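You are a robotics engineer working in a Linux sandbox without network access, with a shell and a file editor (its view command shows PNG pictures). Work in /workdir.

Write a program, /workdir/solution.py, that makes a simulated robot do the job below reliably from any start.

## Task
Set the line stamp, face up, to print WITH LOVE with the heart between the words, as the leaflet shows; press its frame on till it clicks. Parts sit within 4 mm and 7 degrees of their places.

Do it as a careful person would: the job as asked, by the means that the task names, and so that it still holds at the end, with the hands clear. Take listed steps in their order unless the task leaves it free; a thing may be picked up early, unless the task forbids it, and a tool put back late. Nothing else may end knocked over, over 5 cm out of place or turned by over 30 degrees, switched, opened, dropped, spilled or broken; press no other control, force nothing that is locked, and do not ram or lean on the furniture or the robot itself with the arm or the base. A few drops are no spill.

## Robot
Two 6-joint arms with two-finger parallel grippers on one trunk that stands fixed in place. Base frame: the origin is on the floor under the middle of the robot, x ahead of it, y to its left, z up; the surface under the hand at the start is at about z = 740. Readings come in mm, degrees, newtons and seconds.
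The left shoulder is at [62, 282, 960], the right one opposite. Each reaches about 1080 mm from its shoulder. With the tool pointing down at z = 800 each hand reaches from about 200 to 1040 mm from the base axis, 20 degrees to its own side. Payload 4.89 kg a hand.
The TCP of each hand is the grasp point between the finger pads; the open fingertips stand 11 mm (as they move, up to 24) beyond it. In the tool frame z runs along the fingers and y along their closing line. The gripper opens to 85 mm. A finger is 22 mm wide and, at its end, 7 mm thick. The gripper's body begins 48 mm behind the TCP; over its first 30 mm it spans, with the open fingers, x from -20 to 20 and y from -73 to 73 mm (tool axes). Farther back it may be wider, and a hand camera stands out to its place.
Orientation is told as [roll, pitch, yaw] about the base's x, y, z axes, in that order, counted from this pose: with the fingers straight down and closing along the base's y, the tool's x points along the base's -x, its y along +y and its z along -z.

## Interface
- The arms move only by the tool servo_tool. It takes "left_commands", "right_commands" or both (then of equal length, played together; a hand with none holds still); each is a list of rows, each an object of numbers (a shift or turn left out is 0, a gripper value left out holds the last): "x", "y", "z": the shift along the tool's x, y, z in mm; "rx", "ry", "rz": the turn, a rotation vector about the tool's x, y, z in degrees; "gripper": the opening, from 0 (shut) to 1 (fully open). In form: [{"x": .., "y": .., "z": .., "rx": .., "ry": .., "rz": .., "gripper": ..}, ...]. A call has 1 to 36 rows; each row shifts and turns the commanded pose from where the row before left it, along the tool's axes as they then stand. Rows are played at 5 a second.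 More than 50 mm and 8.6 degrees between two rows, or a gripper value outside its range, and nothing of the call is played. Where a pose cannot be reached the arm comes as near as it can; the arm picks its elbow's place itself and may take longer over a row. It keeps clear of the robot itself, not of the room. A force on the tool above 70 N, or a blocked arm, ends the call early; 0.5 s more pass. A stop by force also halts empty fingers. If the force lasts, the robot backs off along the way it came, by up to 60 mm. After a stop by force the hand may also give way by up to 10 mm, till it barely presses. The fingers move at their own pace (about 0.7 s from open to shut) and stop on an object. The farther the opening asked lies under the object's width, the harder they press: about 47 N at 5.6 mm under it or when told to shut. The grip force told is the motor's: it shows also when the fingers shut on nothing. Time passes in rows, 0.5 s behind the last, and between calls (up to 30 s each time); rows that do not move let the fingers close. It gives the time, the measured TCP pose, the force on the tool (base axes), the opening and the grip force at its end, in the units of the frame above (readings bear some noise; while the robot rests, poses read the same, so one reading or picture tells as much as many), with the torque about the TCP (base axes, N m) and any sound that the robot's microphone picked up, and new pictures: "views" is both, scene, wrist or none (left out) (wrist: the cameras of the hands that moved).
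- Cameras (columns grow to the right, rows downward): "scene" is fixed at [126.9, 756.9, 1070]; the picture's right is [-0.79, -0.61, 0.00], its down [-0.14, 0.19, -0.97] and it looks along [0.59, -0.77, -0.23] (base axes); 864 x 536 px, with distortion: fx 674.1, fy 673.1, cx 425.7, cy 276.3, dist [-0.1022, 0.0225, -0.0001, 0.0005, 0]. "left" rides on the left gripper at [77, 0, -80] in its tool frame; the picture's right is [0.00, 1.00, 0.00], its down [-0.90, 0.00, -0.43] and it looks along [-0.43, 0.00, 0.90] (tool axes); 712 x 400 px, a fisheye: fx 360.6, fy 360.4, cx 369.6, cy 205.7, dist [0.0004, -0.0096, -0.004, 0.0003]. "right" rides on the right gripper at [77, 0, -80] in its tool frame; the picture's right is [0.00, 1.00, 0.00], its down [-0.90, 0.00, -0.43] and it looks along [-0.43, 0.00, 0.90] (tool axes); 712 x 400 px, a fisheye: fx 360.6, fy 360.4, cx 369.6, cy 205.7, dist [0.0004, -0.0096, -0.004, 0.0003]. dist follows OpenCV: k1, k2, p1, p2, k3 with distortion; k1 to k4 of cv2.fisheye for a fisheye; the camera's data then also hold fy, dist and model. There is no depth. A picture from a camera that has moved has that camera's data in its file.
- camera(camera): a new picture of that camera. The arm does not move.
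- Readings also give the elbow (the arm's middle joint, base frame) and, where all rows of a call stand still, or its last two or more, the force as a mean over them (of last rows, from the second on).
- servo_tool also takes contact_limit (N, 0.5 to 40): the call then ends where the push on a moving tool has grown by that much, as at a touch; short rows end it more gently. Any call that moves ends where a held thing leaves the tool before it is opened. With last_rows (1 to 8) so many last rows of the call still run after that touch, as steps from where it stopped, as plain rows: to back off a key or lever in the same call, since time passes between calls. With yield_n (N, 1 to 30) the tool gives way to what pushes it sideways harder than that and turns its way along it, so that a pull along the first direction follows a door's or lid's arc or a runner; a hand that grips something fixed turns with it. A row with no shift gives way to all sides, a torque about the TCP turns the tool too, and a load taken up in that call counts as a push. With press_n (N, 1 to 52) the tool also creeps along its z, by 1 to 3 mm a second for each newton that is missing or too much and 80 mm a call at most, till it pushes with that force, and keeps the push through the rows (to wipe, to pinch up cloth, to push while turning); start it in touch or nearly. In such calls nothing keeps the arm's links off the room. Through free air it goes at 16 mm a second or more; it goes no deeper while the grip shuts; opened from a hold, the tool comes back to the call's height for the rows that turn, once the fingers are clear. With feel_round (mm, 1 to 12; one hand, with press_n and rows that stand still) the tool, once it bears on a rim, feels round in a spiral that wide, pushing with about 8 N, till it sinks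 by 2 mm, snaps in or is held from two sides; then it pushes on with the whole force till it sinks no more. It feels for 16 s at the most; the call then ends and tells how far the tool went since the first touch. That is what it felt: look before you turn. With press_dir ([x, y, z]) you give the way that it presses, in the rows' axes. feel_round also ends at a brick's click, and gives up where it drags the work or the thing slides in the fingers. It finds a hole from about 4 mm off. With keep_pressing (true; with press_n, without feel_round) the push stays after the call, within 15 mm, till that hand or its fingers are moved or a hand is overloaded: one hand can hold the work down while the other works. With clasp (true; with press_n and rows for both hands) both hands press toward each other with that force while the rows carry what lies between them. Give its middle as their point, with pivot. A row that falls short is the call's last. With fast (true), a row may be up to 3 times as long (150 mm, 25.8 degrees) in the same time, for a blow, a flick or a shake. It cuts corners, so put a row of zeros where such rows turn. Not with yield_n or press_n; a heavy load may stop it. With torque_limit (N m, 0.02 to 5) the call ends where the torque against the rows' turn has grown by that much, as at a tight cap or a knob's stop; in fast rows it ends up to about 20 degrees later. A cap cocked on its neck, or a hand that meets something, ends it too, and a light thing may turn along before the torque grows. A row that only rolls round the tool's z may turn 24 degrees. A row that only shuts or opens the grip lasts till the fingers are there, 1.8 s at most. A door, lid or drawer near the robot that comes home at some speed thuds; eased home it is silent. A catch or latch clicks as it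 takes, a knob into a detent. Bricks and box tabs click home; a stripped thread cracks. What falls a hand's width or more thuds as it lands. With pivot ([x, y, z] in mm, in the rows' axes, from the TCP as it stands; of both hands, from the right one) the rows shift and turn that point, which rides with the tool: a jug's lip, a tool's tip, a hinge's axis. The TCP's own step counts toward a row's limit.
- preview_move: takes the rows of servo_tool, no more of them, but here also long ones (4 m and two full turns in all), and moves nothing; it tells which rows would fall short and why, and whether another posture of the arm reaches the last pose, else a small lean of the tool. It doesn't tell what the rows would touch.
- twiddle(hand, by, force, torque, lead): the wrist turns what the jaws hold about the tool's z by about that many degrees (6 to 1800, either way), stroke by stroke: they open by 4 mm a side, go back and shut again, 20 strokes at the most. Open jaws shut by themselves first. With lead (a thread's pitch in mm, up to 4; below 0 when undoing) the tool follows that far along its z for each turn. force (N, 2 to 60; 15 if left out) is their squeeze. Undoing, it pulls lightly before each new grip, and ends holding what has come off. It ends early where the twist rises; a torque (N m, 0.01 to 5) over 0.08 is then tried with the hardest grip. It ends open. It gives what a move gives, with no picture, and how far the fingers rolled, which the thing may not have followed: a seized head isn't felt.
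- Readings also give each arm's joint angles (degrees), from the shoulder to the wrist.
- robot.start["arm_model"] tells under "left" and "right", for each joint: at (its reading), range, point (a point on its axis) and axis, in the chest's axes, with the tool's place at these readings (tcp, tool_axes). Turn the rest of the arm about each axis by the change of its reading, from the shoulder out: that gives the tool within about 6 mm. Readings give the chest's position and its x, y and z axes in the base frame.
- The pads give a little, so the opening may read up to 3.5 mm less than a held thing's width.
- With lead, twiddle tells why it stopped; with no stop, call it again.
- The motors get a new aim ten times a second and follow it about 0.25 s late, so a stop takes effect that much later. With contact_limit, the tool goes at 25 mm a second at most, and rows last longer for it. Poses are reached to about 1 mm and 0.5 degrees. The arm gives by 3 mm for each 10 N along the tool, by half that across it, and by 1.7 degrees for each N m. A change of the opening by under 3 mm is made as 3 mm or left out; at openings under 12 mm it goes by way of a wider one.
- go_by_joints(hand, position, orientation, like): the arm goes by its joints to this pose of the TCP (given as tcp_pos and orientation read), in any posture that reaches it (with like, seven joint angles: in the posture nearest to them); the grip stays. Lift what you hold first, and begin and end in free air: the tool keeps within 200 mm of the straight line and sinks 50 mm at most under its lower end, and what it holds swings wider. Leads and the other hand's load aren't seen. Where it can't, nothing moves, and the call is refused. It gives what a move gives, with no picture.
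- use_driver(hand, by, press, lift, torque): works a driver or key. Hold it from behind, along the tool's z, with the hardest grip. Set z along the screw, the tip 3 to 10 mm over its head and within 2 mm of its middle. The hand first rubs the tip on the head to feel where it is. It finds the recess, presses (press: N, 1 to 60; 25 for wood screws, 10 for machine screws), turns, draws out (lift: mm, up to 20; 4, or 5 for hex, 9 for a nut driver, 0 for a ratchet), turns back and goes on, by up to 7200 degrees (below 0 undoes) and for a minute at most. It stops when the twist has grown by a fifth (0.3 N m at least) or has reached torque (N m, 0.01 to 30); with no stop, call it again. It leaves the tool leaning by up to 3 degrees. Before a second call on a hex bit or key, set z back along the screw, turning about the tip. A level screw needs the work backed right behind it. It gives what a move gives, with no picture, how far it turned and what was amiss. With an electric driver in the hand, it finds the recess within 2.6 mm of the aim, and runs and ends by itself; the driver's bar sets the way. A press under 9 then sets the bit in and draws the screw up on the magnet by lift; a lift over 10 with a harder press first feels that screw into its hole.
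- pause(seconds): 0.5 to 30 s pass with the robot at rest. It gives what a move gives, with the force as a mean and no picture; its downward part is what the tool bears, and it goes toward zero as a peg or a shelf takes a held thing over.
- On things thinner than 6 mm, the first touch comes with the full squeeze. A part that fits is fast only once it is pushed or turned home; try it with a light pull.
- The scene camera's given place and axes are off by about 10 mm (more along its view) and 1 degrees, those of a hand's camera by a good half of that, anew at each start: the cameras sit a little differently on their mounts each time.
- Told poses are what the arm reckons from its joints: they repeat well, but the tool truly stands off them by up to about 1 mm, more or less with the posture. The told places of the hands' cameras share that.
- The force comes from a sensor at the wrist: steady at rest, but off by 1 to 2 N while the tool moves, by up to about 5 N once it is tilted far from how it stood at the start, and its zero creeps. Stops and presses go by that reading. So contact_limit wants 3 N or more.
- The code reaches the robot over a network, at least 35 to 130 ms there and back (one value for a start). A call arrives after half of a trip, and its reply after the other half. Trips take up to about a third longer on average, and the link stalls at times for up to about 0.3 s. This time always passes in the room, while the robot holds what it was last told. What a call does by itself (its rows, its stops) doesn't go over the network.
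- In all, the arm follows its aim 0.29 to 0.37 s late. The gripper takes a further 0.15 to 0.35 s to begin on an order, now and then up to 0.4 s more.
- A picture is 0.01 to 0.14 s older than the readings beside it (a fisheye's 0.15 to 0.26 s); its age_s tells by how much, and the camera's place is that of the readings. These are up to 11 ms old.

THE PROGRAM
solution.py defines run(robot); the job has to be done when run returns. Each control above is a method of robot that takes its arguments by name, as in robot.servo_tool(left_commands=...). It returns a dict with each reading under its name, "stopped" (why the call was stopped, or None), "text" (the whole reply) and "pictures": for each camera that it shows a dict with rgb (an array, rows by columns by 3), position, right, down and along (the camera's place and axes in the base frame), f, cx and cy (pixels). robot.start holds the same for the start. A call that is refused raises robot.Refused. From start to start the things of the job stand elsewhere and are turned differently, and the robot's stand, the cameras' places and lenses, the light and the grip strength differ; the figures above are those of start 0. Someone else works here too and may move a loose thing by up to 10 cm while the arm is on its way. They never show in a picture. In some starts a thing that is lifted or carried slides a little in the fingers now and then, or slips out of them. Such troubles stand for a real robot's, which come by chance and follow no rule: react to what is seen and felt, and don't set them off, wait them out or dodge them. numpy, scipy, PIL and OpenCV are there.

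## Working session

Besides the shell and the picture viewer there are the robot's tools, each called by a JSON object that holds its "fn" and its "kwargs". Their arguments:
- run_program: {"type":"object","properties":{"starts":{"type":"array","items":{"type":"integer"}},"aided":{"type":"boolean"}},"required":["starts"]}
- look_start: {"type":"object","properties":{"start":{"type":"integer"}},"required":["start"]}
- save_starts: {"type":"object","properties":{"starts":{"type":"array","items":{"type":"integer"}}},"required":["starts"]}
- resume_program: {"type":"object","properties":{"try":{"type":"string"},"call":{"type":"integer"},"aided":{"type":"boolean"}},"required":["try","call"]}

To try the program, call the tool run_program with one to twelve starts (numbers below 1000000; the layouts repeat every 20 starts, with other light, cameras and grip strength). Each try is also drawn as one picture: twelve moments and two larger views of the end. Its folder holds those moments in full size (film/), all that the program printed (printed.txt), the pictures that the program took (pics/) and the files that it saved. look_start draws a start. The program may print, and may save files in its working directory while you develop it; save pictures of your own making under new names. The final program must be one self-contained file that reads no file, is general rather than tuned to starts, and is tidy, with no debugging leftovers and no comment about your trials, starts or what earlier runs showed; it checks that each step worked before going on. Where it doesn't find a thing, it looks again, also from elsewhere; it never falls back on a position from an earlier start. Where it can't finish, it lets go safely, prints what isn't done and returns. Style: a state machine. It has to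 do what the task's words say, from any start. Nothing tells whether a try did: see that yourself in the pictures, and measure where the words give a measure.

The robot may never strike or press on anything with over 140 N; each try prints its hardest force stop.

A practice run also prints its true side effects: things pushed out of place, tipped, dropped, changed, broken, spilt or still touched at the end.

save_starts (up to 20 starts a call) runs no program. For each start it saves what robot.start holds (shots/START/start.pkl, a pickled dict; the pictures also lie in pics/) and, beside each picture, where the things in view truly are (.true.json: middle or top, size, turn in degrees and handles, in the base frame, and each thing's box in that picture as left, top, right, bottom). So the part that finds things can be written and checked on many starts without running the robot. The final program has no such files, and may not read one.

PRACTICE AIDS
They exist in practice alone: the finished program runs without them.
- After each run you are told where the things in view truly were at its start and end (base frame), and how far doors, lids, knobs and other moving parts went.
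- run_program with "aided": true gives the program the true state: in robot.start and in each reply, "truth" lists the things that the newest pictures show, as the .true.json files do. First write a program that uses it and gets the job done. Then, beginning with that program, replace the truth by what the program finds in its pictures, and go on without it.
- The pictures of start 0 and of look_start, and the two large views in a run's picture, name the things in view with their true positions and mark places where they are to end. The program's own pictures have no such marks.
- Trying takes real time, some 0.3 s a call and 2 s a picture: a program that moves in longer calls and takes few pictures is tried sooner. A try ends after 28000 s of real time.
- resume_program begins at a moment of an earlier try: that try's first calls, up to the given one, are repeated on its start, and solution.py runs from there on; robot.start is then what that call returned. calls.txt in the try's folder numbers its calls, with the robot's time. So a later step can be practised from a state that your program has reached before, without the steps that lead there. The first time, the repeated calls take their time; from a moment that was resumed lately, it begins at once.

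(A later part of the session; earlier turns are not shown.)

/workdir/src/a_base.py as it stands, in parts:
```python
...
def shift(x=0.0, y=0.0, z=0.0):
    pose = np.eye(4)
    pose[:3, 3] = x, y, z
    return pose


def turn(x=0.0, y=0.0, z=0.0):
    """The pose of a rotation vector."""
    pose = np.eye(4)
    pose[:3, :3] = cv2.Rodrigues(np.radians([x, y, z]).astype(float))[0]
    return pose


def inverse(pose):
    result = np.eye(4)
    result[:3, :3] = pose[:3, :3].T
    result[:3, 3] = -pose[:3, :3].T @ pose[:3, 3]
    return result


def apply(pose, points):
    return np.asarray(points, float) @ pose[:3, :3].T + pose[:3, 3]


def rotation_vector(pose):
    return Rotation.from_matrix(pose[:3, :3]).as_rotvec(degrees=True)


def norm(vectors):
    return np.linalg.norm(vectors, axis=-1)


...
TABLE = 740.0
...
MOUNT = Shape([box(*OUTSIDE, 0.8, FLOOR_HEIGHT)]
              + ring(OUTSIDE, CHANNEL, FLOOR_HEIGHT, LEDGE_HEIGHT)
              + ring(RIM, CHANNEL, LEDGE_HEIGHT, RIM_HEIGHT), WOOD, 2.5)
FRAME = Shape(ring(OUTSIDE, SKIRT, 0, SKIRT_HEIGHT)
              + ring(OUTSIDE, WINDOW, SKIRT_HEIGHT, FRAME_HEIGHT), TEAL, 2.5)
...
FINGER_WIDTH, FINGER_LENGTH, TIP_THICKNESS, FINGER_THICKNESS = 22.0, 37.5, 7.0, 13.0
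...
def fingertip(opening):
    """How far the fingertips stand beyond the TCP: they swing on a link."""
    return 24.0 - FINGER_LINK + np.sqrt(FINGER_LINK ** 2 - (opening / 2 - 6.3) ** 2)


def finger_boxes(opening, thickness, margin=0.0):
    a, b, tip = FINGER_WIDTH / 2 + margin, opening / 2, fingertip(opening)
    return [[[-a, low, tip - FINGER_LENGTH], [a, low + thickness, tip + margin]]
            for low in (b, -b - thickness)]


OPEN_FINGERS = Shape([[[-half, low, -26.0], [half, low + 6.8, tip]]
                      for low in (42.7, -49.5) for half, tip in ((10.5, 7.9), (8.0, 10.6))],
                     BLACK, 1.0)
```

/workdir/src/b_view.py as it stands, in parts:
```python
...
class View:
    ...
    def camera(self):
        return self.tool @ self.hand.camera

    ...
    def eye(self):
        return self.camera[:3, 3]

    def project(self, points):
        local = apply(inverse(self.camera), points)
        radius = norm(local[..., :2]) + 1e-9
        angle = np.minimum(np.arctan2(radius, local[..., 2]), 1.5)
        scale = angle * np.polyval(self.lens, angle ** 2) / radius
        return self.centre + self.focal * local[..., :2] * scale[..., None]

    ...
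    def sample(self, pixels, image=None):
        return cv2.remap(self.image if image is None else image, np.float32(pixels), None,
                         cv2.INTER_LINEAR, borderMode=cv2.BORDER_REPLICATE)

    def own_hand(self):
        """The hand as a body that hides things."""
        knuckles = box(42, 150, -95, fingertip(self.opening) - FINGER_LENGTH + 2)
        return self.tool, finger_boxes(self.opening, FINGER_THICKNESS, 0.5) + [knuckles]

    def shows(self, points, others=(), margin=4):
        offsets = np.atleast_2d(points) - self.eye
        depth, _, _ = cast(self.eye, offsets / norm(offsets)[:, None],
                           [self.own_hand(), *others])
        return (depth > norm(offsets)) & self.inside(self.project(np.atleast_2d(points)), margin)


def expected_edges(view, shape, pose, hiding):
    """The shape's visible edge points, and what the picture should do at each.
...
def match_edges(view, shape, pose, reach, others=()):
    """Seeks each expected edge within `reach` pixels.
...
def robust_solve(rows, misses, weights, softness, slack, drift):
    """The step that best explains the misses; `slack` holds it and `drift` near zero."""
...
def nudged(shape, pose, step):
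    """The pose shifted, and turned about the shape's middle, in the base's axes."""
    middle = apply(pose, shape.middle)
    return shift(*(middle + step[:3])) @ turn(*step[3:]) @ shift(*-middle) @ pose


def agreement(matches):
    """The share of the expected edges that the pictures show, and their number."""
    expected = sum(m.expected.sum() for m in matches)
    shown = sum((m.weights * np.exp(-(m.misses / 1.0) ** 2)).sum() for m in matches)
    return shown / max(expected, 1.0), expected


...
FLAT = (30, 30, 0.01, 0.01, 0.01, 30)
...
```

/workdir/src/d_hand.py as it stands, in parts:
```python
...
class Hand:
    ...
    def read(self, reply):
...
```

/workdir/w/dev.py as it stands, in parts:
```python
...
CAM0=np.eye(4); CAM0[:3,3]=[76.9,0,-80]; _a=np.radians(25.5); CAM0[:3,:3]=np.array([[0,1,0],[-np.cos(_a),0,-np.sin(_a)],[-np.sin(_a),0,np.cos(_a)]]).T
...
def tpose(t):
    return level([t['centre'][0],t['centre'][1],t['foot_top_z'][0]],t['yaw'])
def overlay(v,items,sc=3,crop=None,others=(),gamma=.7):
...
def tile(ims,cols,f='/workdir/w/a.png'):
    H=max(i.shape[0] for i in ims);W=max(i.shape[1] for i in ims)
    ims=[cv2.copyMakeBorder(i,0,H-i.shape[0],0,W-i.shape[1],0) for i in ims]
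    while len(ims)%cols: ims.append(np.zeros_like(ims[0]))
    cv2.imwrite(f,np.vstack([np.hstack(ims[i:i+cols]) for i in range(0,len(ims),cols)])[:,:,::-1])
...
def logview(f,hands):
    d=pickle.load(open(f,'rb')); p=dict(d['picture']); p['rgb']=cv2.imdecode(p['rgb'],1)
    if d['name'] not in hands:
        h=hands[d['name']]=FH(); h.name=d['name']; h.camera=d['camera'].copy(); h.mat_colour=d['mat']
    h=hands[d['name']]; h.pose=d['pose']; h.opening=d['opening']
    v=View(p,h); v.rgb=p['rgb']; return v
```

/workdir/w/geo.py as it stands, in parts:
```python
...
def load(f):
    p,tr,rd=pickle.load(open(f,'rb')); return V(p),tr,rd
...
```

{"fn": "run_program", "kwargs": {"starts": [10,11,12,13,14,15,16,17,18,19], "aided": true}}

```text
start 10: the program ran to its end; ended at 38 s after 28 calls; force stops 0; side effects: none; picture: runs/008_start10/film.png
truly, at the start (base frame, mm): stamp mount middle [719.0, -150.0, 752.0], turned 88.0 degrees; letter w type block middle [739.0, 249.0, 758.0], turned -160.0 degrees; letter i type block middle [859.0, 139.0, 752.0], turned -29.0 degrees; letter t type block middle [614.0, 8.0, 752.0], turned -126.0 degrees; letter h type block middle [807.0, 322.0, 749.0], turned 23.0 degrees; heart type block middle [797.0, -31.0, 752.0], turned 3.0 degrees; letter l type block middle [676.0, 226.0, 758.0], turned -29.0 degrees; letter o type block middle [597.0, -86.0, 752.0], turned 64.0 degrees; letter v type block middle [710.0, 51.0, 752.0], turned -88.0 degrees; letter e type block middle [649.0, 152.0, 758.0], turned -177.0 degrees; stamp frame middle [724.0, -409.0, 757.0], turned -101.0 degrees; type board middle [687.0, 205.0, 743.0], turned -85.0 degrees; frame rest middle [724.0, -409.0, 746.0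], turned -101.0 degrees; line stamp leaflet middle [928.0, -110.0, 873.0], turned -89.0 degrees
truly, at the end (base frame, mm): stamp mount middle [719.0, -150.0, 752.0], turned 88.0 degrees; letter w type block middle [739.0, 249.0, 758.0], turned -160.0 degrees; letter i type block middle [859.0, 139.0, 752.0], turned -29.0 degrees; letter t type block middle [614.0, 8.0, 752.0], turned -126.0 degrees; letter h type block middle [807.0, 322.0, 749.0], turned 23.0 degrees; heart type block middle [797.0, -31.0, 752.0], turned 3.0 degrees; letter l type block middle [676.0, 226.0, 758.0], turned -29.0 degrees; letter o type block middle [597.0, -86.0, 752.0], turned 64.0 degrees; letter v type block middle [710.0, 51.0, 752.0], turned -88.0 degrees; letter e type block middle [649.0, 152.0, 758.0], turned -177.0 degrees; stamp frame middle [724.0, -409.0, 757.0], turned -101.0 degrees; frame rest middle [724.0, -409.0, 746.0], turned -101.0 degrees

start 11: the program ran to its end; ended at 35 s after 28 calls; force stops 0; side effects: none; picture: runs/008_start11/film.png
truly, at the start (base frame, mm): stamp mount middle [604.0, -48.0, 752.0], turned 123.0 degrees; letter w type block middle [646.0, 235.0, 758.0], turned -115.0 degrees; letter i type block middle [786.0, 197.0, 752.0], turned 114.0 degrees; letter t type block middle [440.0, 27.0, 752.0], turned -51.0 degrees; letter h type block middle [563.0, 388.0, 752.0], turned 53.0 degrees; heart type block middle [499.0, -109.0, 752.0], turned 149.0 degrees; letter l type block middle [543.0, 233.0, 758.0], turned 73.0 degrees; letter o type block middle [512.0, 92.0, 752.0], turned 127.0 degrees; letter v type block middle [824.0, 242.0, 752.0], turned -116.0 degrees; letter e type block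 middle [611.0, 298.0, 758.0], turned 124.0 degrees; stamp frame middle [562.0, -378.0, 757.0], turned -94.0 degrees; type board middle [595.0, 247.0, 743.0], turned -90.0 degrees; line stamp leaflet middle [812.0, -96.0, 873.0], turned -90.0 degrees; frame rest middle [562.0, -378.0, 746.0], turned -94.0 degrees
truly, at the end (base frame, mm): stamp mount middle [604.0, -48.0, 752.0], turned 123.0 degrees; letter w type block middle [646.0, 235.0, 758.0], turned -115.0 degrees; letter i type block middle [786.0, 197.0, 752.0], turned 114.0 degrees; letter t type block middle [440.0, 27.0, 752.0], turned -51.0 degrees; letter h type block middle [563.0, 388.0, 752.0], turned 53.0 degrees; heart type block middle [499.0, -109.0, 752.0], turned 149.0 degrees; letter l type block middle [543.0, 233.0, 758.0], turned 73.0 degrees; letter o type block middle [512.0, 92.0, 752.0], turned 127.0 degrees; letter v type block middle [824.0, 242.0, 752.0], turned -116.0 degrees; letter e type block middle [611.0, 298.0, 758.0], turned 124.0 degrees; stamp frame middle [562.0, -378.0, 757.0], turned -94.0 degrees; frame rest middle [562.0, -378.0, 746.0], turned -94.0 degrees; line stamp leaflet middle [812.0, -96.0, 873.0], turned -90.0 degrees

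start 12: the program ran to its end; ended at 35 s after 28 calls; force stops 0; side effects: none; picture: runs/008_start12/film.png
truly, at the start (base frame, mm): stamp mount middle [743.0, -31.0, 752.0], turned -179.0 degrees; letter w type block middle [756.0, 231.0, 758.0], turned -54.0 degrees; letter i type block middle [730.0, 31.0, 752.0], turned -61.0 degrees; letter t type block middle [773.0, 64.0, 752.0], turned 172.0 degrees; letter h type block middle [599.0, 318.0, 752.0], turned 129.0 degrees; heart type block middle [688.0, 46.0, 752.0], turned 9.0 degrees; letter l type block middle [802.0, 178.0, 758.0], turned 144.0 degrees; letter o type block middle [594.0, 208.0, 752.0], turned -79.0 degrees; letter v type block middle [588.0, 267.0, 752.0], turned -149.0 degrees; letter e type block middle [738.0, 287.0, 758.0], turned 19.0 degrees; stamp frame middle [695.0, -349.0, 757.0], turned -58.0 degrees; type board middle [745.0, 247.0, 743.0], turned -90.0 degrees; frame rest middle [695.0, -349.0, 746.0], turned -58.0 degrees
truly, at the end (base frame, mm): stamp mount middle [743.0, -31.0, 752.0], turned -179.0 degrees; letter w type block middle [756.0, 231.0, 758.0], turned -54.0 degrees; letter i type block middle [730.0, 31.0, 752.0], turned -61.0 degrees; letter t type block middle [773.0, 64.0, 752.0], turned 172.0 degrees; letter h type block middle [599.0, 318.0, 752.0], turned 129.0 degrees; heart type block middle [688.0, 46.0, 752.0], turned 9.0 degrees; letter l type block middle [802.0, 178.0, 758.0], turned 144.0 degrees; letter o type block middle [594.0, 208.0, 752.0], turned -79.0 degrees; letter v type block middle [588.0, 267.0, 752.0], turned -149.0 degrees; letter e type block middle [738.0, 287.0, 758.0], turned 19.0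 degrees; stamp frame middle [695.0, -349.0, 757.0], turned -58.0 degrees; frame rest middle [695.0, -349.0, 746.0], turned -58.0 degrees

start 13: the program ran to its end; ended at 36 s after 28 calls; force stops 0; side effects: none; picture: runs/008_start13/film.png
truly, at the start (base frame, mm): stamp mount middle [703.0, -208.0, 752.0], turned 24.0 degrees; letter w type block middle [712.0, 164.0, 758.0], turned 35.0 degrees; letter i type block middle [850.0, 219.0, 752.0], turned 54.0 degrees; letter t type block middle [799.0, 267.0, 756.0], turned 15.0 degrees; letter h type block middle [727.0, -8.0, 752.0], turned 68.0 degrees; heart type block middle [607.0, 167.0, 758.0], turned -122.0 degrees; letter l type block middle [711.0, 97.0, 758.0], turned 11.0 degrees; letter o type block middle [543.0, -99.0, 752.0], turned -3.0 degrees; letter v type block middle [919.0, 139.0, 752.0], turned 104.0 degrees; letter e type block middle [695.0, 215.0, 758.0], turned -90.0 degrees; stamp frame middle [735.0, -427.0, 757.0], turned -60.0 degrees; frame rest middle [735.0, -427.0, 746.0], turned -60.0 degrees; type board middle [695.0, 147.0, 743.0], turned -90.0 degrees; line stamp leaflet middle [959.0, -211.0, 873.0], turned -88.0 degrees
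truly, at the end (base frame, mm): stamp mount middle [703.0, -208.0, 752.0], turned 24.0 degrees; letter w type block middle [712.0, 164.0, 758.0], turned 35.0 degrees; letter i type block middle [850.0, 219.0, 752.0], turned 54.0 degrees; letter t type block middle [799.0, 267.0, 756.0], turned 15.0 degrees; letter h type block middle [727.0, -8.0, 752.0], turned 68.0 degrees; heart type block middle [607.0, 167.0, 758.0], turned -122.0 degrees; letter l type block middle [711.0, 97.0, 758.0], turned 11.0 degrees; letter o type block middle [543.0, -99.0, 752.0], turned -3.0 degrees; letter v type block middle [919.0, 139.0, 752.0], turned 104.0 degrees; letter e type block middle [695.0, 215.0, 758.0], turned -90.0 degrees; stamp frame middle [735.0, -427.0, 757.0], turned -60.0 degrees; frame rest middle [735.0, -427.0, 746.0], turned -60.0 degrees

start 14: the program ran to its end; ended at 35 s after 28 calls; force stops 0; side effects: none; picture: runs/008_start14/film.png
truly, at the start (base frame, mm): stamp mount middle [677.0, -33.0, 752.0], turned -19.0 degrees; letter w type block middle [669.0, 238.0, 758.0], turned -54.0 degrees; letter i type block middle [773.0, 210.0, 746.0], turned -15.0 degrees; letter t type block middle [869.0, 304.0, 752.0], turned -152.0 degrees; letter h type block middle [865.0, 348.0, 752.0], turned -112.0 degrees; heart type block middle [596.0, -210.0, 752.0], turned 136.0 degrees; letter l type block middle [645.0, 179.0, 758.0], turned 90.0 degrees; letter o type block middle [548.0, 5.0, 752.0], turned -127.0 degrees; letter v type block middle [754.0, 66.0, 752.0], turned -83.0 degrees; letter e type block middle [627.0, 281.0, 758.0], turned -61.0 degrees; stamp frame middle [686.0, -368.0, 757.0], turned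 -92.0 degrees; frame rest middle [686.0, -368.0, 746.0], turned -92.0 degrees; type board middle [645.0, 247.0, 743.0], turned -90.0 degrees; line stamp leaflet middle [902.0, -50.0, 873.0], turned -90.0 degrees
truly, at the end (base frame, mm): stamp mount middle [677.0, -33.0, 752.0], turned -19.0 degrees; letter w type block middle [669.0, 238.0, 758.0], turned -54.0 degrees; letter i type block middle [773.0, 210.0, 746.0], turned -15.0 degrees; letter t type block middle [869.0, 304.0, 752.0], turned -152.0 degrees; letter h type block middle [865.0, 348.0, 752.0], turned -112.0 degrees; heart type block middle [596.0, -210.0, 752.0], turned 136.0 degrees; letter l type block middle [645.0, 179.0, 758.0], turned 90.0 degrees; letter o type block middle [548.0, 5.0, 752.0], turned -127.0 degrees; letter v type block middle [754.0, 66.0, 752.0], turned -83.0 degrees; letter e type block middle [627.0, 281.0, 758.0], turned -61.0 degrees; stamp frame middle [686.0, -368.0, 757.0], turned -92.0 degrees; frame rest middle [686.0, -368.0, 746.0], turned -92.0 degrees

start 15: the program ran to its end; ended at 34 s after 28 calls; force stops 0; side effects: none; picture: runs/008_start15/film.png
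truly, at the start (base frame, mm): stamp mount middle [574.0, -77.0, 752.0], turned 64.0 degrees; letter w type block middle [566.0, 281.0, 758.0], turned 59.0 degrees; letter i type block middle [611.0, 173.0, 758.0], turned 148.0 degrees; letter t type block middle [760.0, 283.0, 752.0], turned -110.0 degrees; letter h type block middle [737.0, 168.0, 752.0], turned 67.0 degrees; heart type block middle [544.0, 107.0, 752.0], turned -68.0 degrees; letter l type block middle [610.0, 232.0, 758.0], turned -176.0 degrees; letter o type block middle [452.0, 380.0, 752.0], turned 0.0 degrees; letter v type block middle [844.0, 231.0, 752.0], turned -74.0 degrees; letter e type block middle [620.0, 289.0, 758.0], turned 8.0 degrees; stamp frame middle [594.0, -331.0, 757.0], turned -66.0 degrees; type board middle [591.0, 257.0, 743.0], turned -91.0 degrees; frame rest middle [594.0, -331.0, 746.0], turned -66.0 degrees; line stamp leaflet middle [813.0, -92.0, 873.0], turned -88.0 degrees
truly, at the end (base frame, mm): stamp mount middle [574.0, -77.0, 752.0], turned 64.0 degrees; letter w type block middle [566.0, 281.0, 758.0], turned 59.0 degrees; letter i type block middle [611.0, 173.0, 758.0], turned 148.0 degrees; letter t type block middle [760.0, 283.0, 752.0], turned -110.0 degrees; letter h type block middle [737.0, 168.0, 752.0], turned 67.0 degrees; heart type block middle [544.0, 107.0, 752.0], turned -68.0 degrees; letter l type block middle [610.0, 232.0, 758.0], turned -176.0 degrees; letter o type block middle [452.0, 380.0, 752.0], turned 0.0 degrees; letter v type block middle [844.0, 231.0, 752.0], turned -74.0 degrees; letter e type block middle [620.0, 289.0, 758.0], turned 8.0 degrees; stamp frame middle [594.0, -331.0, 757.0], turned -66.0 degrees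; frame rest middle [594.0, -331.0, 746.0], turned -66.0 degrees; line stamp leaflet middle [813.0, -92.0, 873.0], turned -88.0 degrees

start 16: the program ran to its end; ended at 33 s after 28 calls; force stops 0; side effects: none; picture: runs/008_start16/film.png
truly, at the start (base frame, mm): stamp mount middle [727.0, -133.0, 752.0], turned 17.0 degrees; letter w type block middle [735.0, 91.0, 758.0], turned 7.0 degrees; letter i type block middle [583.0, 140.0, 752.0], turned 33.0 degrees; letter t type block middle [915.0, 87.0, 752.0], turned 58.0 degrees; letter h type block middle [792.0, 278.0, 749.0], turned 121.0 degrees; heart type block middle [791.0, -244.0, 752.0], turned 117.0 degrees; letter l type block middle [731.0, 206.0, 758.0], turned 77.0 degrees; letter o type block middle [624.0, 239.0, 755.0], turned 114.0 degrees; letter v type block middle [1012.0, 156.0, 752.0], turned 23.0 degrees; letter e type block middle [801.0, 179.0, 758.0], turned -102.0 degrees; stamp frame middle [737.0, -486.0, 757.0], turned -61.0 degrees; type board middle [745.0, 147.0, 743.0], turned -90.0 degrees; frame rest middle [737.0, -486.0, 746.0], turned -61.0 degrees
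truly, at the end (base frame, mm): stamp mount middle [727.0, -133.0, 752.0], turned 17.0 degrees; letter w type block middle [735.0, 91.0, 758.0], turned 7.0 degrees; letter i type block middle [583.0, 140.0, 752.0], turned 33.0 degrees; letter t type block middle [915.0, 87.0, 752.0], turned 58.0 degrees; letter h type block middle [792.0, 278.0, 749.0], turned 121.0 degrees; heart type block middle [791.0, -244.0, 752.0], turned 117.0 degrees; letter l type block middle [731.0, 206.0, 758.0], turned 77.0 degrees; letter o type block middle [624.0, 239.0, 755.0], turned 114.0 degrees; letter v type block middle [1012.0, 156.0, 752.0], turned 23.0 degrees; letter e type block middle [801.0, 179.0, 758.0], turned -102.0 degrees; stamp frame middle [737.0, -486.0, 757.0], turned -61.0 degrees; frame rest middle [737.0, -486.0, 746.0], turned -61.0 degrees

start 17: the program ran to its end; ended at 35 s after 28 calls; force stops 0; side effects: none; picture: runs/008_start17/film.png
truly, at the start (base frame, mm): stamp mount middle [719.0, -78.0, 752.0], turned -93.0 degrees; letter w type block middle [691.0, 173.0, 758.0], turned -171.0 degrees; letter i type block middle [715.0, 54.0, 752.0], turned -47.0 degrees; letter t type block middle [836.0, 235.0, 752.0], turned -16.0 degrees; letter h type block middle [839.0, 159.0, 752.0], turned 80.0 degrees; heart type block middle [817.0, 48.0, 752.0], turned 16.0 degrees; letter l type block middle [733.0, 209.0, 758.0], turned -91.0 degrees; letter o type block middle [612.0, 95.0, 758.0], turned 80.0 degrees; letter v type block middle [796.0, -156.0, 752.0], turned -49.0 degrees; letter e type block middle [641.0, 255.0, 758.0], turned -2.0 degrees; stamp frame middle [703.0, -447.0, 757.0], turned -94.0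 degrees; type board middle [693.0, 200.0, 743.0], turned -91.0 degrees; frame rest middle [703.0, -447.0, 746.0], turned -94.0 degrees
truly, at the end (base frame, mm): stamp mount middle [719.0, -78.0, 752.0], turned -93.0 degrees; letter w type block middle [691.0, 173.0, 758.0], turned -171.0 degrees; letter i type block middle [715.0, 54.0, 752.0], turned -47.0 degrees; letter t type block middle [836.0, 235.0, 752.0], turned -16.0 degrees; letter h type block middle [839.0, 159.0, 752.0], turned 80.0 degrees; heart type block middle [817.0, 48.0, 752.0], turned 16.0 degrees; letter l type block middle [733.0, 209.0, 758.0], turned -91.0 degrees; letter o type block middle [612.0, 95.0, 758.0], turned 80.0 degrees; letter v type block middle [796.0, -156.0, 752.0], turned -49.0 degrees; letter e type block middle [641.0, 255.0, 758.0], turned -2.0 degrees; stamp frame middle [703.0, -447.0, 757.0], turned -94.0 degrees; frame rest middle [703.0, -447.0, 746.0], turned -94.0 degrees
right [ 542.3  -99.8 1058. ] None

start 18: the program ran to its end; ended at 34 s after 28 calls; force stops 0; side effects: none; picture: runs/008_start18/film.png
truly, at the start (base frame, mm): stamp mount middle [637.0, 10.0, 752.0], turned 142.0 degrees; letter w type block middle [615.0, 322.0, 758.0], turned 135.0 degrees; letter i type block middle [617.0, 434.0, 752.0], turned 167.0 degrees; letter t type block middle [458.0, 50.0, 752.0], turned -93.0 degrees; letter h type block middle [580.0, 144.0, 752.0], turned 79.0 degrees; heart type block middle [521.0, 107.0, 752.0], turned 103.0 degrees; letter l type block middle [596.0, 279.0, 758.0], turned 51.0 degrees; letter o type block middle [652.0, 144.0, 752.0], turned -137.0 degrees; letter v type block middle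 [440.0, 443.0, 752.0], turned 91.0 degrees; letter e type block middle [609.0, 367.0, 758.0], turned -90.0 degrees; stamp frame middle [637.0, -286.0, 757.0], turned -94.0 degrees; line stamp leaflet middle [862.0, -27.0, 873.0], turned -91.0 degrees; frame rest middle [637.0, -286.0, 746.0], turned -94.0 degrees; type board middle [609.0, 299.0, 743.0], turned -90.0 degrees
truly, at the end (base frame, mm): stamp mount middle [637.0, 10.0, 752.0], turned 142.0 degrees; letter w type block middle [615.0, 322.0, 758.0], turned 135.0 degrees; letter i type block middle [617.0, 434.0, 752.0], turned 167.0 degrees; letter t type block middle [458.0, 50.0, 752.0], turned -93.0 degrees; letter h type block middle [580.0, 144.0, 752.0], turned 79.0 degrees; heart type block middle [521.0, 107.0, 752.0], turned 103.0 degrees; letter l type block middle [596.0, 279.0, 758.0], turned 51.0 degrees; letter o type block middle [652.0, 144.0, 752.0], turned -137.0 degrees; letter v type block middle [440.0, 443.0, 752.0], turned 91.0 degrees; letter e type block middle [609.0, 367.0, 758.0], turned -90.0 degrees; stamp frame middle [637.0, -286.0, 757.0], turned -94.0 degrees; frame rest middle [637.0, -286.0, 746.0], turned -94.0 degrees; end wall middle [625.0, -677.0, 783.0], turned -90.0 degrees; front panel middle [533.0, -708.0, 779.0], turned 90.0 degrees; type board middle [609.0, 299.0, 743.0], turned -90.0 degrees

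start 19: the program ran to its end; ended at 34 s after 28 calls; force stops 0; side effects: none; picture: runs/008_start19/film.png
truly, at the start (base frame, mm): stamp mount middle [599.0, -80.0, 752.0], turned 14.0 degrees; letter w type block middle [585.0, 195.0, 758.0], turned -164.0 degrees; letter i type block middle [481.0, 68.0, 752.0], turned 80.0 degrees; letter t type block middle [508.0, 35.0, 752.0], turned 79.0 degrees; letter h type block middle [697.0, 62.0, 752.0], turned 159.0 degrees; heart type block middle [759.0, 334.0, 752.0], turned 53.0 degrees; letter l type block middle [612.0, 150.0, 758.0], turned 92.0 degrees; letter o type block middle [603.0, -5.0, 752.0], turned 170.0 degrees; letter v type block middle [554.0, 309.0, 758.0], turned -172.0 degrees; letter e type block middle [595.0, 260.0, 758.0], turned -28.0 degrees; stamp frame middle [593.0, -416.0, 757.0], turned -99.0 degrees; type board middle [610.0, 218.0, 743.0], turned -88.0 degrees; frame rest middle [593.0, -416.0, 746.0], turned -99.0 degrees; line stamp leaflet middle [852.0, -90.0, 873.0], turned -89.0 degrees
truly, at the end (base frame, mm): stamp mount middle [599.0, -80.0, 752.0], turned 14.0 degrees; letter w type block middle [585.0, 195.0, 758.0], turned -164.0 degrees; letter i type block middle [481.0, 68.0, 752.0], turned 80.0 degrees; letter t type block middle [508.0, 35.0, 752.0], turned 79.0 degrees; letter h type block middle [697.0, 62.0, 752.0], turned 159.0 degrees; heart type block middle [759.0, 334.0, 752.0], turned 53.0 degrees; letter l type block middle [612.0, 150.0, 758.0], turned 92.0 degrees; letter o type block middle [603.0, -5.0, 752.0], turned 170.0 degrees; letter v type block middle [554.0, 309.0, 758.0], turned -172.0 degrees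; letter e type block middle [595.0, 260.0, 758.0], turned -28.0 degrees; stamp frame middle [593.0, -416.0, 757.0], turned -99.0 degrees; frame rest middle [593.0, -416.0, 746.0], turned -99.0 degrees
```

```bash
cd /workdir; cat > src/c_find.py <<'EOF'


# -------------------------------------------------------------- the bench's map

CELL = 2.5
MAP_X, MAP_Y = np.arange(350, 1150, CELL), np.arange(-680, 680, CELL)
GREEN = np.array([-0.5, 1.0, -0.5])
BRIGHT = np.full(3, 1 / 3)


def ground(height):
    return np.dstack(np.meshgrid(MAP_X, MAP_Y, [height]))


def mat_colour(views):
    """The logarithm of the mat's colour, as the camera of these views shows it."""
    x, y = np.meshgrid(np.arange(560, 780, 5), np.arange(-380, 380, 5))
    points = np.c_[x.ravel(), y.ravel(), np.full(x.size, TABLE)]
    colours = np.log(8 + np.vstack([
        view.sample(view.project(points[None]))[0][view.shows(points)] for view in views]))
    greenness = colours @ GREEN
    return np.median(colours[abs(greenness - np.percentile(greenness, 70)) < 0.04], axis=0)


def top_view(views, height, others=()):
    """The views' colours on a level plane, as logarithms over the mat's colour."""
    points = ground(height)
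    total, weight = np.zeros(points.shape), np.zeros(points.shape[:2])
    coarse = points[::3, ::3]
    for view in views:
        shown = view.shows(coarse.reshape(-1, 3), others).reshape(coarse.shape[:2])
        shown = cv2.erode(np.float32(shown), np.ones((3, 3)))
        shown = cv2.resize(cv2.blur(shown, (3, 3)) * shown, weight.shape[::-1])
        trust = shown * ((view.eye[2] - height) / norm(points - view.eye)) ** 6
        colours = np.log(view.sample(view.project(points)) + 8) - view.hand.mat_colour
        total += colours * trust[..., None]
        weight += trust
    return np.float32(total / (weight[..., None] + 1e-6)), weight > 1e-3
EOF
cat >> w/dev.py <<'EOF'
def survey(s):
    d=f'/workdir/runs/{"007" if s<10 else "008"}_start{s}'; H={}
    vs=[logview(f,H) for f in sorted(glob.glob(d+'/v*.pkl'))]
    for h in H.values(): h.mat_colour=mat_colour([v for v in vs if v.hand is h])
    T=pickle.load(open(d+'/truth.pkl','rb'))
    return vs,T,H
EOF
cat > w/t9.py <<'EOF'
exec(open('/workdir/w/dev.py').read())
ims=[]
for s in map(int,sys.argv[1:]):
    vs,T,H=survey(s); t=time.time()
    m,ok=top_view(vs,TABLE); print(s,time.time()-t,[np.exp(h.mat_colour) for h in H.values()])
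    ims.append(np.uint8((np.exp(m)*[130,160,120]*ok[...,None]).clip(0,255)))
tile(ims,5)
EOF
python w/t9.py 10 11 12 13 14 15 16 17 18 19
```

```text
10 0.3756399154663086 [array([126.  , 147.04, 123.99], dtype=float32), array([153.48, 175.16, 147.23], dtype=float32)]
11 0.284320592880249 [array([156.22, 172.92, 134.97], dtype=float32), array([154.32, 164.9 , 130.12], dtype=float32)]
12 0.33980846405029297 [array([175.45, 196.33, 157.44], dtype=float32), array([181.23, 208.06, 177.28], dtype=float32)]
13 0.2863655090332031 [array([154.67, 178.54, 150.82], dtype=float32), array([162.29, 189.48, 159.4 ], dtype=float32)]
14 0.3090951442718506 [array([134.43, 148.63, 123.44], dtype=float32), array([144.26, 171.12, 151.49], dtype=float32)]
15 0.3133721351623535 [array([140.83, 166.55, 133.74], dtype=float32), array([167.45, 193.52, 159.06], dtype=float32)]
16 0.29427623748779297 [array([160.75, 187.93, 155.65], dtype=float32), array([178.03, 201.97, 165.48], dtype=float32)]
17 0.31830310821533203 [array([148.06, 176.41, 151.69], dtype=float32), array([155.61, 185.27, 161.85], dtype=float32)]
18 0.2897298336029053 [array([145.5 , 167.14, 136.35], dtype=float32), array([146.66, 171.83, 141.65], dtype=float32)]
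19 0.3105635643005371 [array([132.82, 154.66, 133.42], dtype=float32), array([127.11, 151.01, 136.84], dtype=float32)]
```

View /workdir/w/a.png

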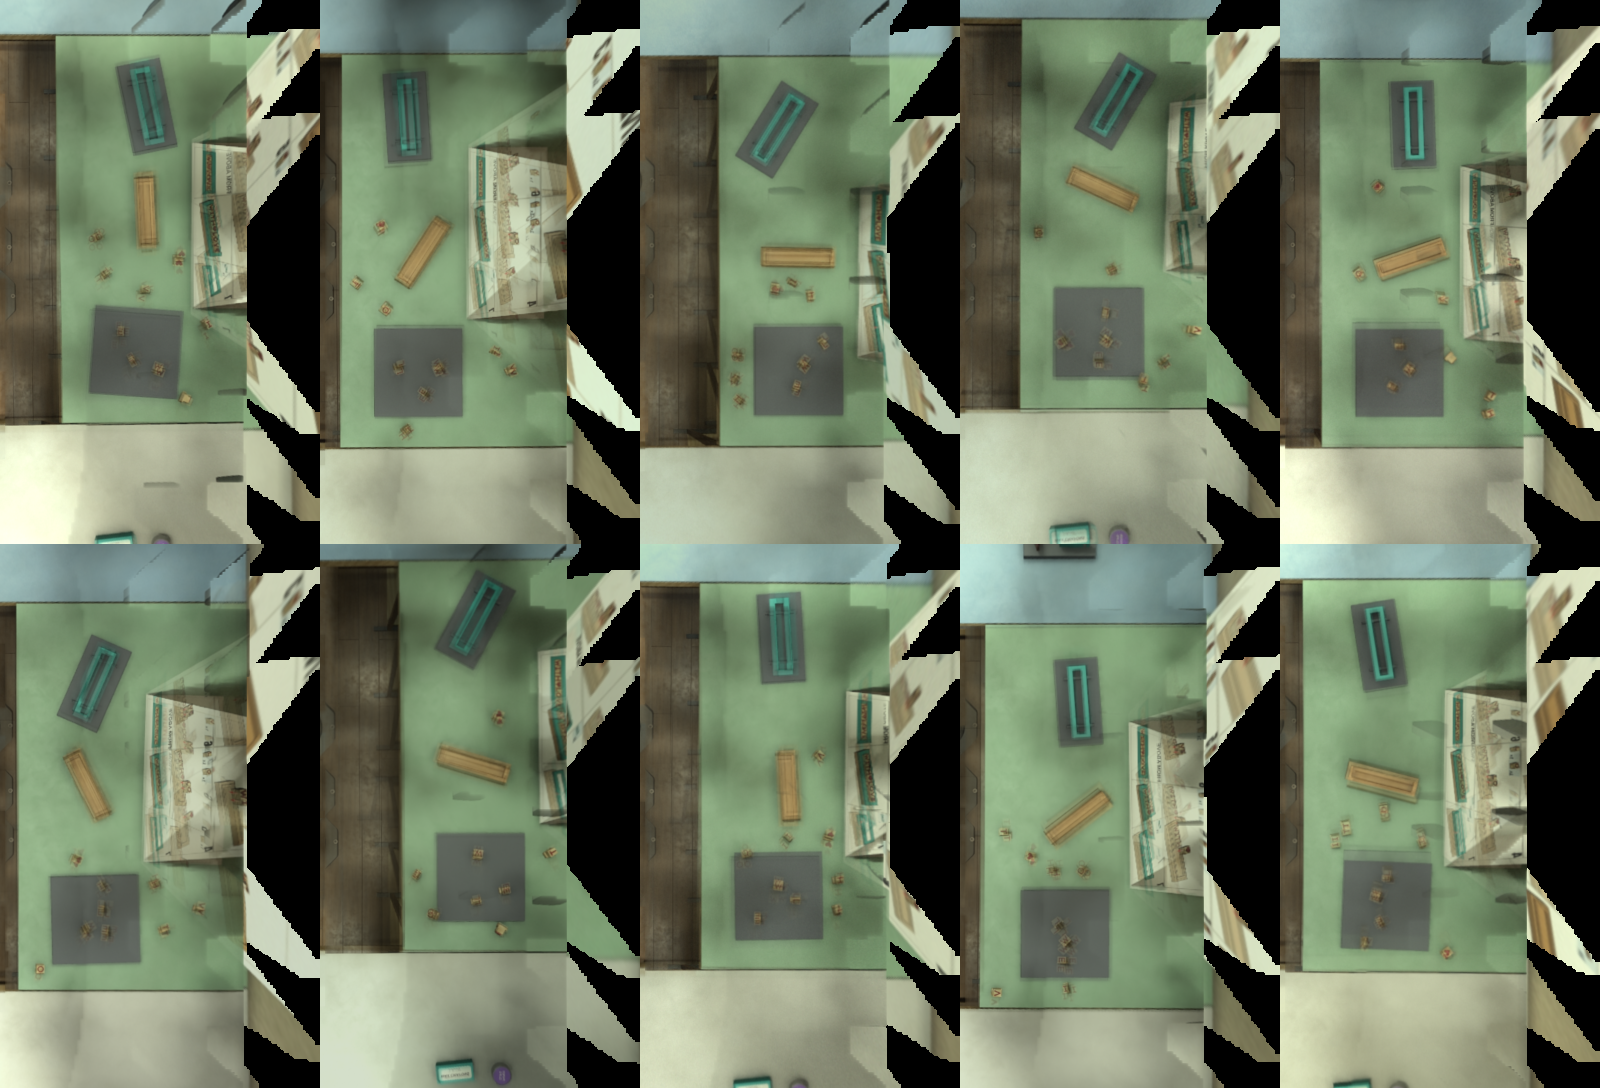

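```bash
cd /workdir; python - <<'EOF'
s=open('src/b_view.py').read()
old=s[s.index("    def own_hand(self):"):s.index("    def shows(")]
new='''    def own_hand(self):
        """The hand as a body that hides things."""
        half, top = self.opening / 2, fingertip(self.opening) - FINGER_LENGTH
        links = [[[-20, low, -95], [20, low + 42, top]] for low in (half - 8, -half - 34)]
        return self.tool, finger_boxes(self.opening, FINGER_THICKNESS, 0.5) + links

'''
s=s.replace(old,new)
s+='''

def centre_camera(views):
    """Shifts the camera's place on the hand till the open fingers fit roughly."""
    view = views[0]
    points, _, normals, _, tinted, _, _ = expected_edges(view, OPEN_FINGERS, view.tool, [])
    brightness = np.log(np.max([v.image.mean(2) for v in views], axis=0) + 8)
    shifts = np.array(list(itertools.product(np.arange(-13.5, 14, 1.5), repeat=3)))
    pixels = view.project(points - (shifts @ view.camera[:3, :3].T)[:, None])
    contrast = view.sample(pixels - 3 * normals, brightness) - view.sample(pixels + 3 * normals, brightness)
    view.hand.camera = view.hand.camera @ shift(*shifts[(contrast.clip(-1, 1) @ tinted).argmax()])


def fit_camera(views, things, reaches):
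    """Refines the camera's pose on the hand from its fingers and from flat things.

    `things` holds pairs of a shape and its rough pose.
    """
    hand, poses = views[0].hand, [pose for _, pose in things]
    slack = np.r_[3, 3, 3, 0.7, 0.7, 0.7, np.tile(FLAT, len(things))]
    drift = np.zeros(len(slack))
    for reach in reaches:
        parts = []
        for view, number in itertools.product(views, range(-1, len(things))):
            shape, pose = (things[number][0], poses[number]) if number >= 0 else (OPEN_FINGERS, view.tool)
            found = match_edges(view, shape, pose, reach)
            moves, turns = found.rows[:, :3], found.rows[:, 3:]
            turns = turns + np.radians(np.cross(apply(pose, shape.middle) - view.eye, moves))
            rows = np.zeros((len(moves), len(slack)))
            rows[:, :6] = -np.hstack([moves @ view.camera[:3, :3], turns @ view.camera[:3, :3]])
            if number >= 0:
                rows[:, 6 * number + 6:][:, :6] = found.rows
            parts.append((rows, found.misses, found.weights / (1 if number >= 0 else len(views))))
        step = robust_solve(*map(np.concatenate, zip(*parts)), reach / 3, slack, drift)
        drift += step
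        hand.camera = hand.camera @ shift(*step[:3]) @ turn(*step[3:6])
        poses = [nudged(shape, pose, move)
                 for (shape, _), pose, move in zip(things, poses, step[6:].reshape(-1, 6))]
'''
open('src/b_view.py','w').write(s)
EOF
cat > w/t10.py <<'EOF'
exec(open('/workdir/w/dev.py').read())
for s in map(int,sys.argv[1:]):
    vs,T,H=survey(s)
    for h in H.values():
        own=[v for v in vs if v.hand is h]; t=time.time()
        rep=lambda: (lambda d:np.r_[d[:3,3],rotation_vector(d)])(inverse(CAM0)@h.camera)
        centre_camera(own); a=rep()
        fit_camera(own,[],(4,3,2,2)); b=rep()
        th=[(MOUNT,tpose(T['stamp mount'])),(FRAME,tpose(T['stamp frame']))]
        fit_camera(own,th,(6,4,3,2,2,2)); c=rep()
        print(s,h.name,a[:3],b,c,'%.1f'%(time.time()-t), np.round([agreement([match_edges(v,OPEN_FINGERS,v.tool,2)])[0] for v in own[:2]],2))
EOF
python w/t10.py 3 9 10 11 12 13; tail -25 w/t4.py
```

```text
3 left [  2.42 -10.5   -4.96] [ 1.73 -8.98 -4.14 -0.23  0.22 -0.26] [ 1.61 -7.89 -5.09  0.29  0.4  -0.05] 1.2 [0.56 0.53]
3 right [-1.8  -2.66  5.94] [-0.88 -2.92  6.57 -0.5  -0.3   0.38] [-0.29 -1.84  6.2   0.14 -0.59  0.39] 0.7 [0.63 0.67]
9 left [-0.5   2.08 -1.78] [-0.    2.42 -1.42 -0.66 -0.08  0.24] [ 0.97  3.11 -1.74 -0.29 -0.45  0.48] 1.0 [0.66 0.64]
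9 right [ 5.4  -3.23 -5.99] [ 4.88 -2.18 -4.87 -0.21  0.45  0.25] [ 4.71 -1.55 -5.11  0.12  0.51  0.2 ] 0.6 [0.71 0.73]
10 left [ 4.8  -1.42 -3.85] [ 3.43 -1.36 -3.25 -0.35  0.21 -0.69] [ 3.1  -0.02 -4.14  0.37  0.36 -0.7 ] 1.0 [0.64 0.63]
10 right [ 5.1   2.71 11.65] [ 4.69  2.53 11.65 -0.81 -0.12 -0.23] [ 4.78  2.94 11.56 -0.55 -0.18 -0.26] 1.2 [0.57 0.61]
11 left [-0.73 -3.41 -0.53] [-1.   -2.42 -0.05 -0.61 -0.18 -0.4 ] [-0.97 -1.88 -0.27 -0.3  -0.21 -0.44] 1.0 [0.67 0.66]
11 right [ 4.41 -4.1   4.58] [ 3.22 -4.7   4.23 -0.16  0.43  0.33] [ 2.4  -3.8   4.35  0.43  0.76  0.16] 1.1 [0.56 0.51]
12 left [ 0.3  -1.88  2.83] [ 0.08 -1.61  4.12 -0.55  0.11 -0.11] [ 0.37 -1.01  3.84 -0.21 -0.03 -0.11] 1.0 [0.71 0.69]
12 right [ 5.27  2.73 -2.98] [ 4.82  2.7  -2.04 -0.36  0.17  0.01] [ 4.75  3.2  -2.59 -0.12  0.11 -0.19] 1.3 [0.62 0.62]
13 left [-4.18 -4.81 12.65] [-3.82 -3.96 12.17 -0.26  0.19  0.58] [-2.8  -1.87 12.42 -0.   -0.52 -0.33] 1.0 [0.64 0.61]
13 right [-4.2  -1.08 -5.62] [-4.58 -0.65 -8.16 -0.04  0.16  0.15] [-3.7  -3.09 -2.76  0.15  0.01  0.67] 1.3 [0.34 0.35]
    lab,k=ndi.label(m)
    for j,t in enumerate(B):
        X=np.array(t['centre'])+[0,0,12]; uv=v.proj(X)
        if not(25<uv[0]<690 and 35<uv[1]<250): continue
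        best=None
        for i in range(1,k+1):
            yy,xx=np.nonzero(lab==i)
            if len(xx)<40: continue
            P=v.onz(np.c_[xx,yy],X[2]); w=np.linalg.norm(P-v.c,axis=1)**3
            c=(P*w[:,None]).sum(0)/w.sum()
            if np.linalg.norm(c-X)<15 and (best is None or len(xx)>best[0]): best=(len(xx),v.proj(c))
        if best: obs.append((len(Vs)-1,j,best[1]))
def res(x):
    for v in Vs: v.set(x[:7])
    P=x[7:].reshape(-1,3)
    return np.concatenate([Vs[i].proj(P[j])-uv for i,j,uv in obs]+[(P[:,2]-np.array([t['centre'][2]+11.8 for t in B]))*.5])
x0=np.r_[np.zeros(7),np.array([np.array(t['centre'])+[0,0,12] for t in B]).ravel()]
r=least_squares(res,x0,loss='soft_l1',f_scale=.5); res(r.x)
print(len(obs),r.x[:7].round(3).tolist()); print(np.median(abs(r.fun[:2*len(obs)])))
out=[]
for j,t in enumerate(B):
    a=np.radians(t['yaw']); ex=np.array([np.cos(a),np.sin(a),0]); ey=np.array([-np.sin(a),np.cos(a),0])
    ims=[Vs[3*j+i].rect(np.array(t['centre'])+[0,0,12.3],ex,ey,28,26,18).astype(float) for i in range(3)]
    out.append(grid(np.mean(ims,0),28,26,18))
save('a.png',np.vstack([np.hstack(out[i*3:i*3+3]) for i in range(3)]))
```

```bash
cd /workdir; python - <<'EOF'
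s=open('src/b_view.py').read()
s=s.replace("""    shifts = np.array(list(itertools.product(np.arange(-13.5, 14, 1.5), repeat=3)))
""","""    across, along = np.arange(-15, 16, 1.5), np.arange(-24, 25, 2.0)
    shifts = np.array(list(itertools.product(across, across, along)))
""")
open('src/b_view.py','w').write(s)
EOF
cat > w/t11.py <<'EOF'
exec(open('/workdir/w/dev.py').read())
s=int(sys.argv[1]); vs,T,H=survey(s); ims=[]
for h in H.values():
    own=[v for v in vs if v.hand is h]
    centre_camera(own); v=own[1]
    ims.append(overlay(v,[(OPEN_FINGERS,v.tool)],2)[480:800,300:1200])
    th=[(MOUNT,tpose(T['stamp mount'])),(FRAME,tpose(T['stamp frame']))]
    fit_camera(own,[],(4,3,2,2))
    fit_camera(own,th,(6,4,3,2,2,2))
    ims.append(overlay(v,[(OPEN_FINGERS,v.tool)],2)[480:800,300:1200])
tile(ims,2)
EOF
python w/t11.py 13; python w/t10.py 13
```

```text
13 left [-4.18 -0.31 15.15] [-3.82  0.48 13.35  0.47  0.27  1.13] [ 3.67  4.24  9.47  1.87 -1.93  4.22] 1.4 [0.31 0.32]
13 right [-4.2  -1.08 -5.62] [-4.58 -0.65 -8.16 -0.04  0.16  0.15] [-3.7  -3.09 -2.76  0.15  0.01  0.67] 1.2 [0.34 0.35]
```

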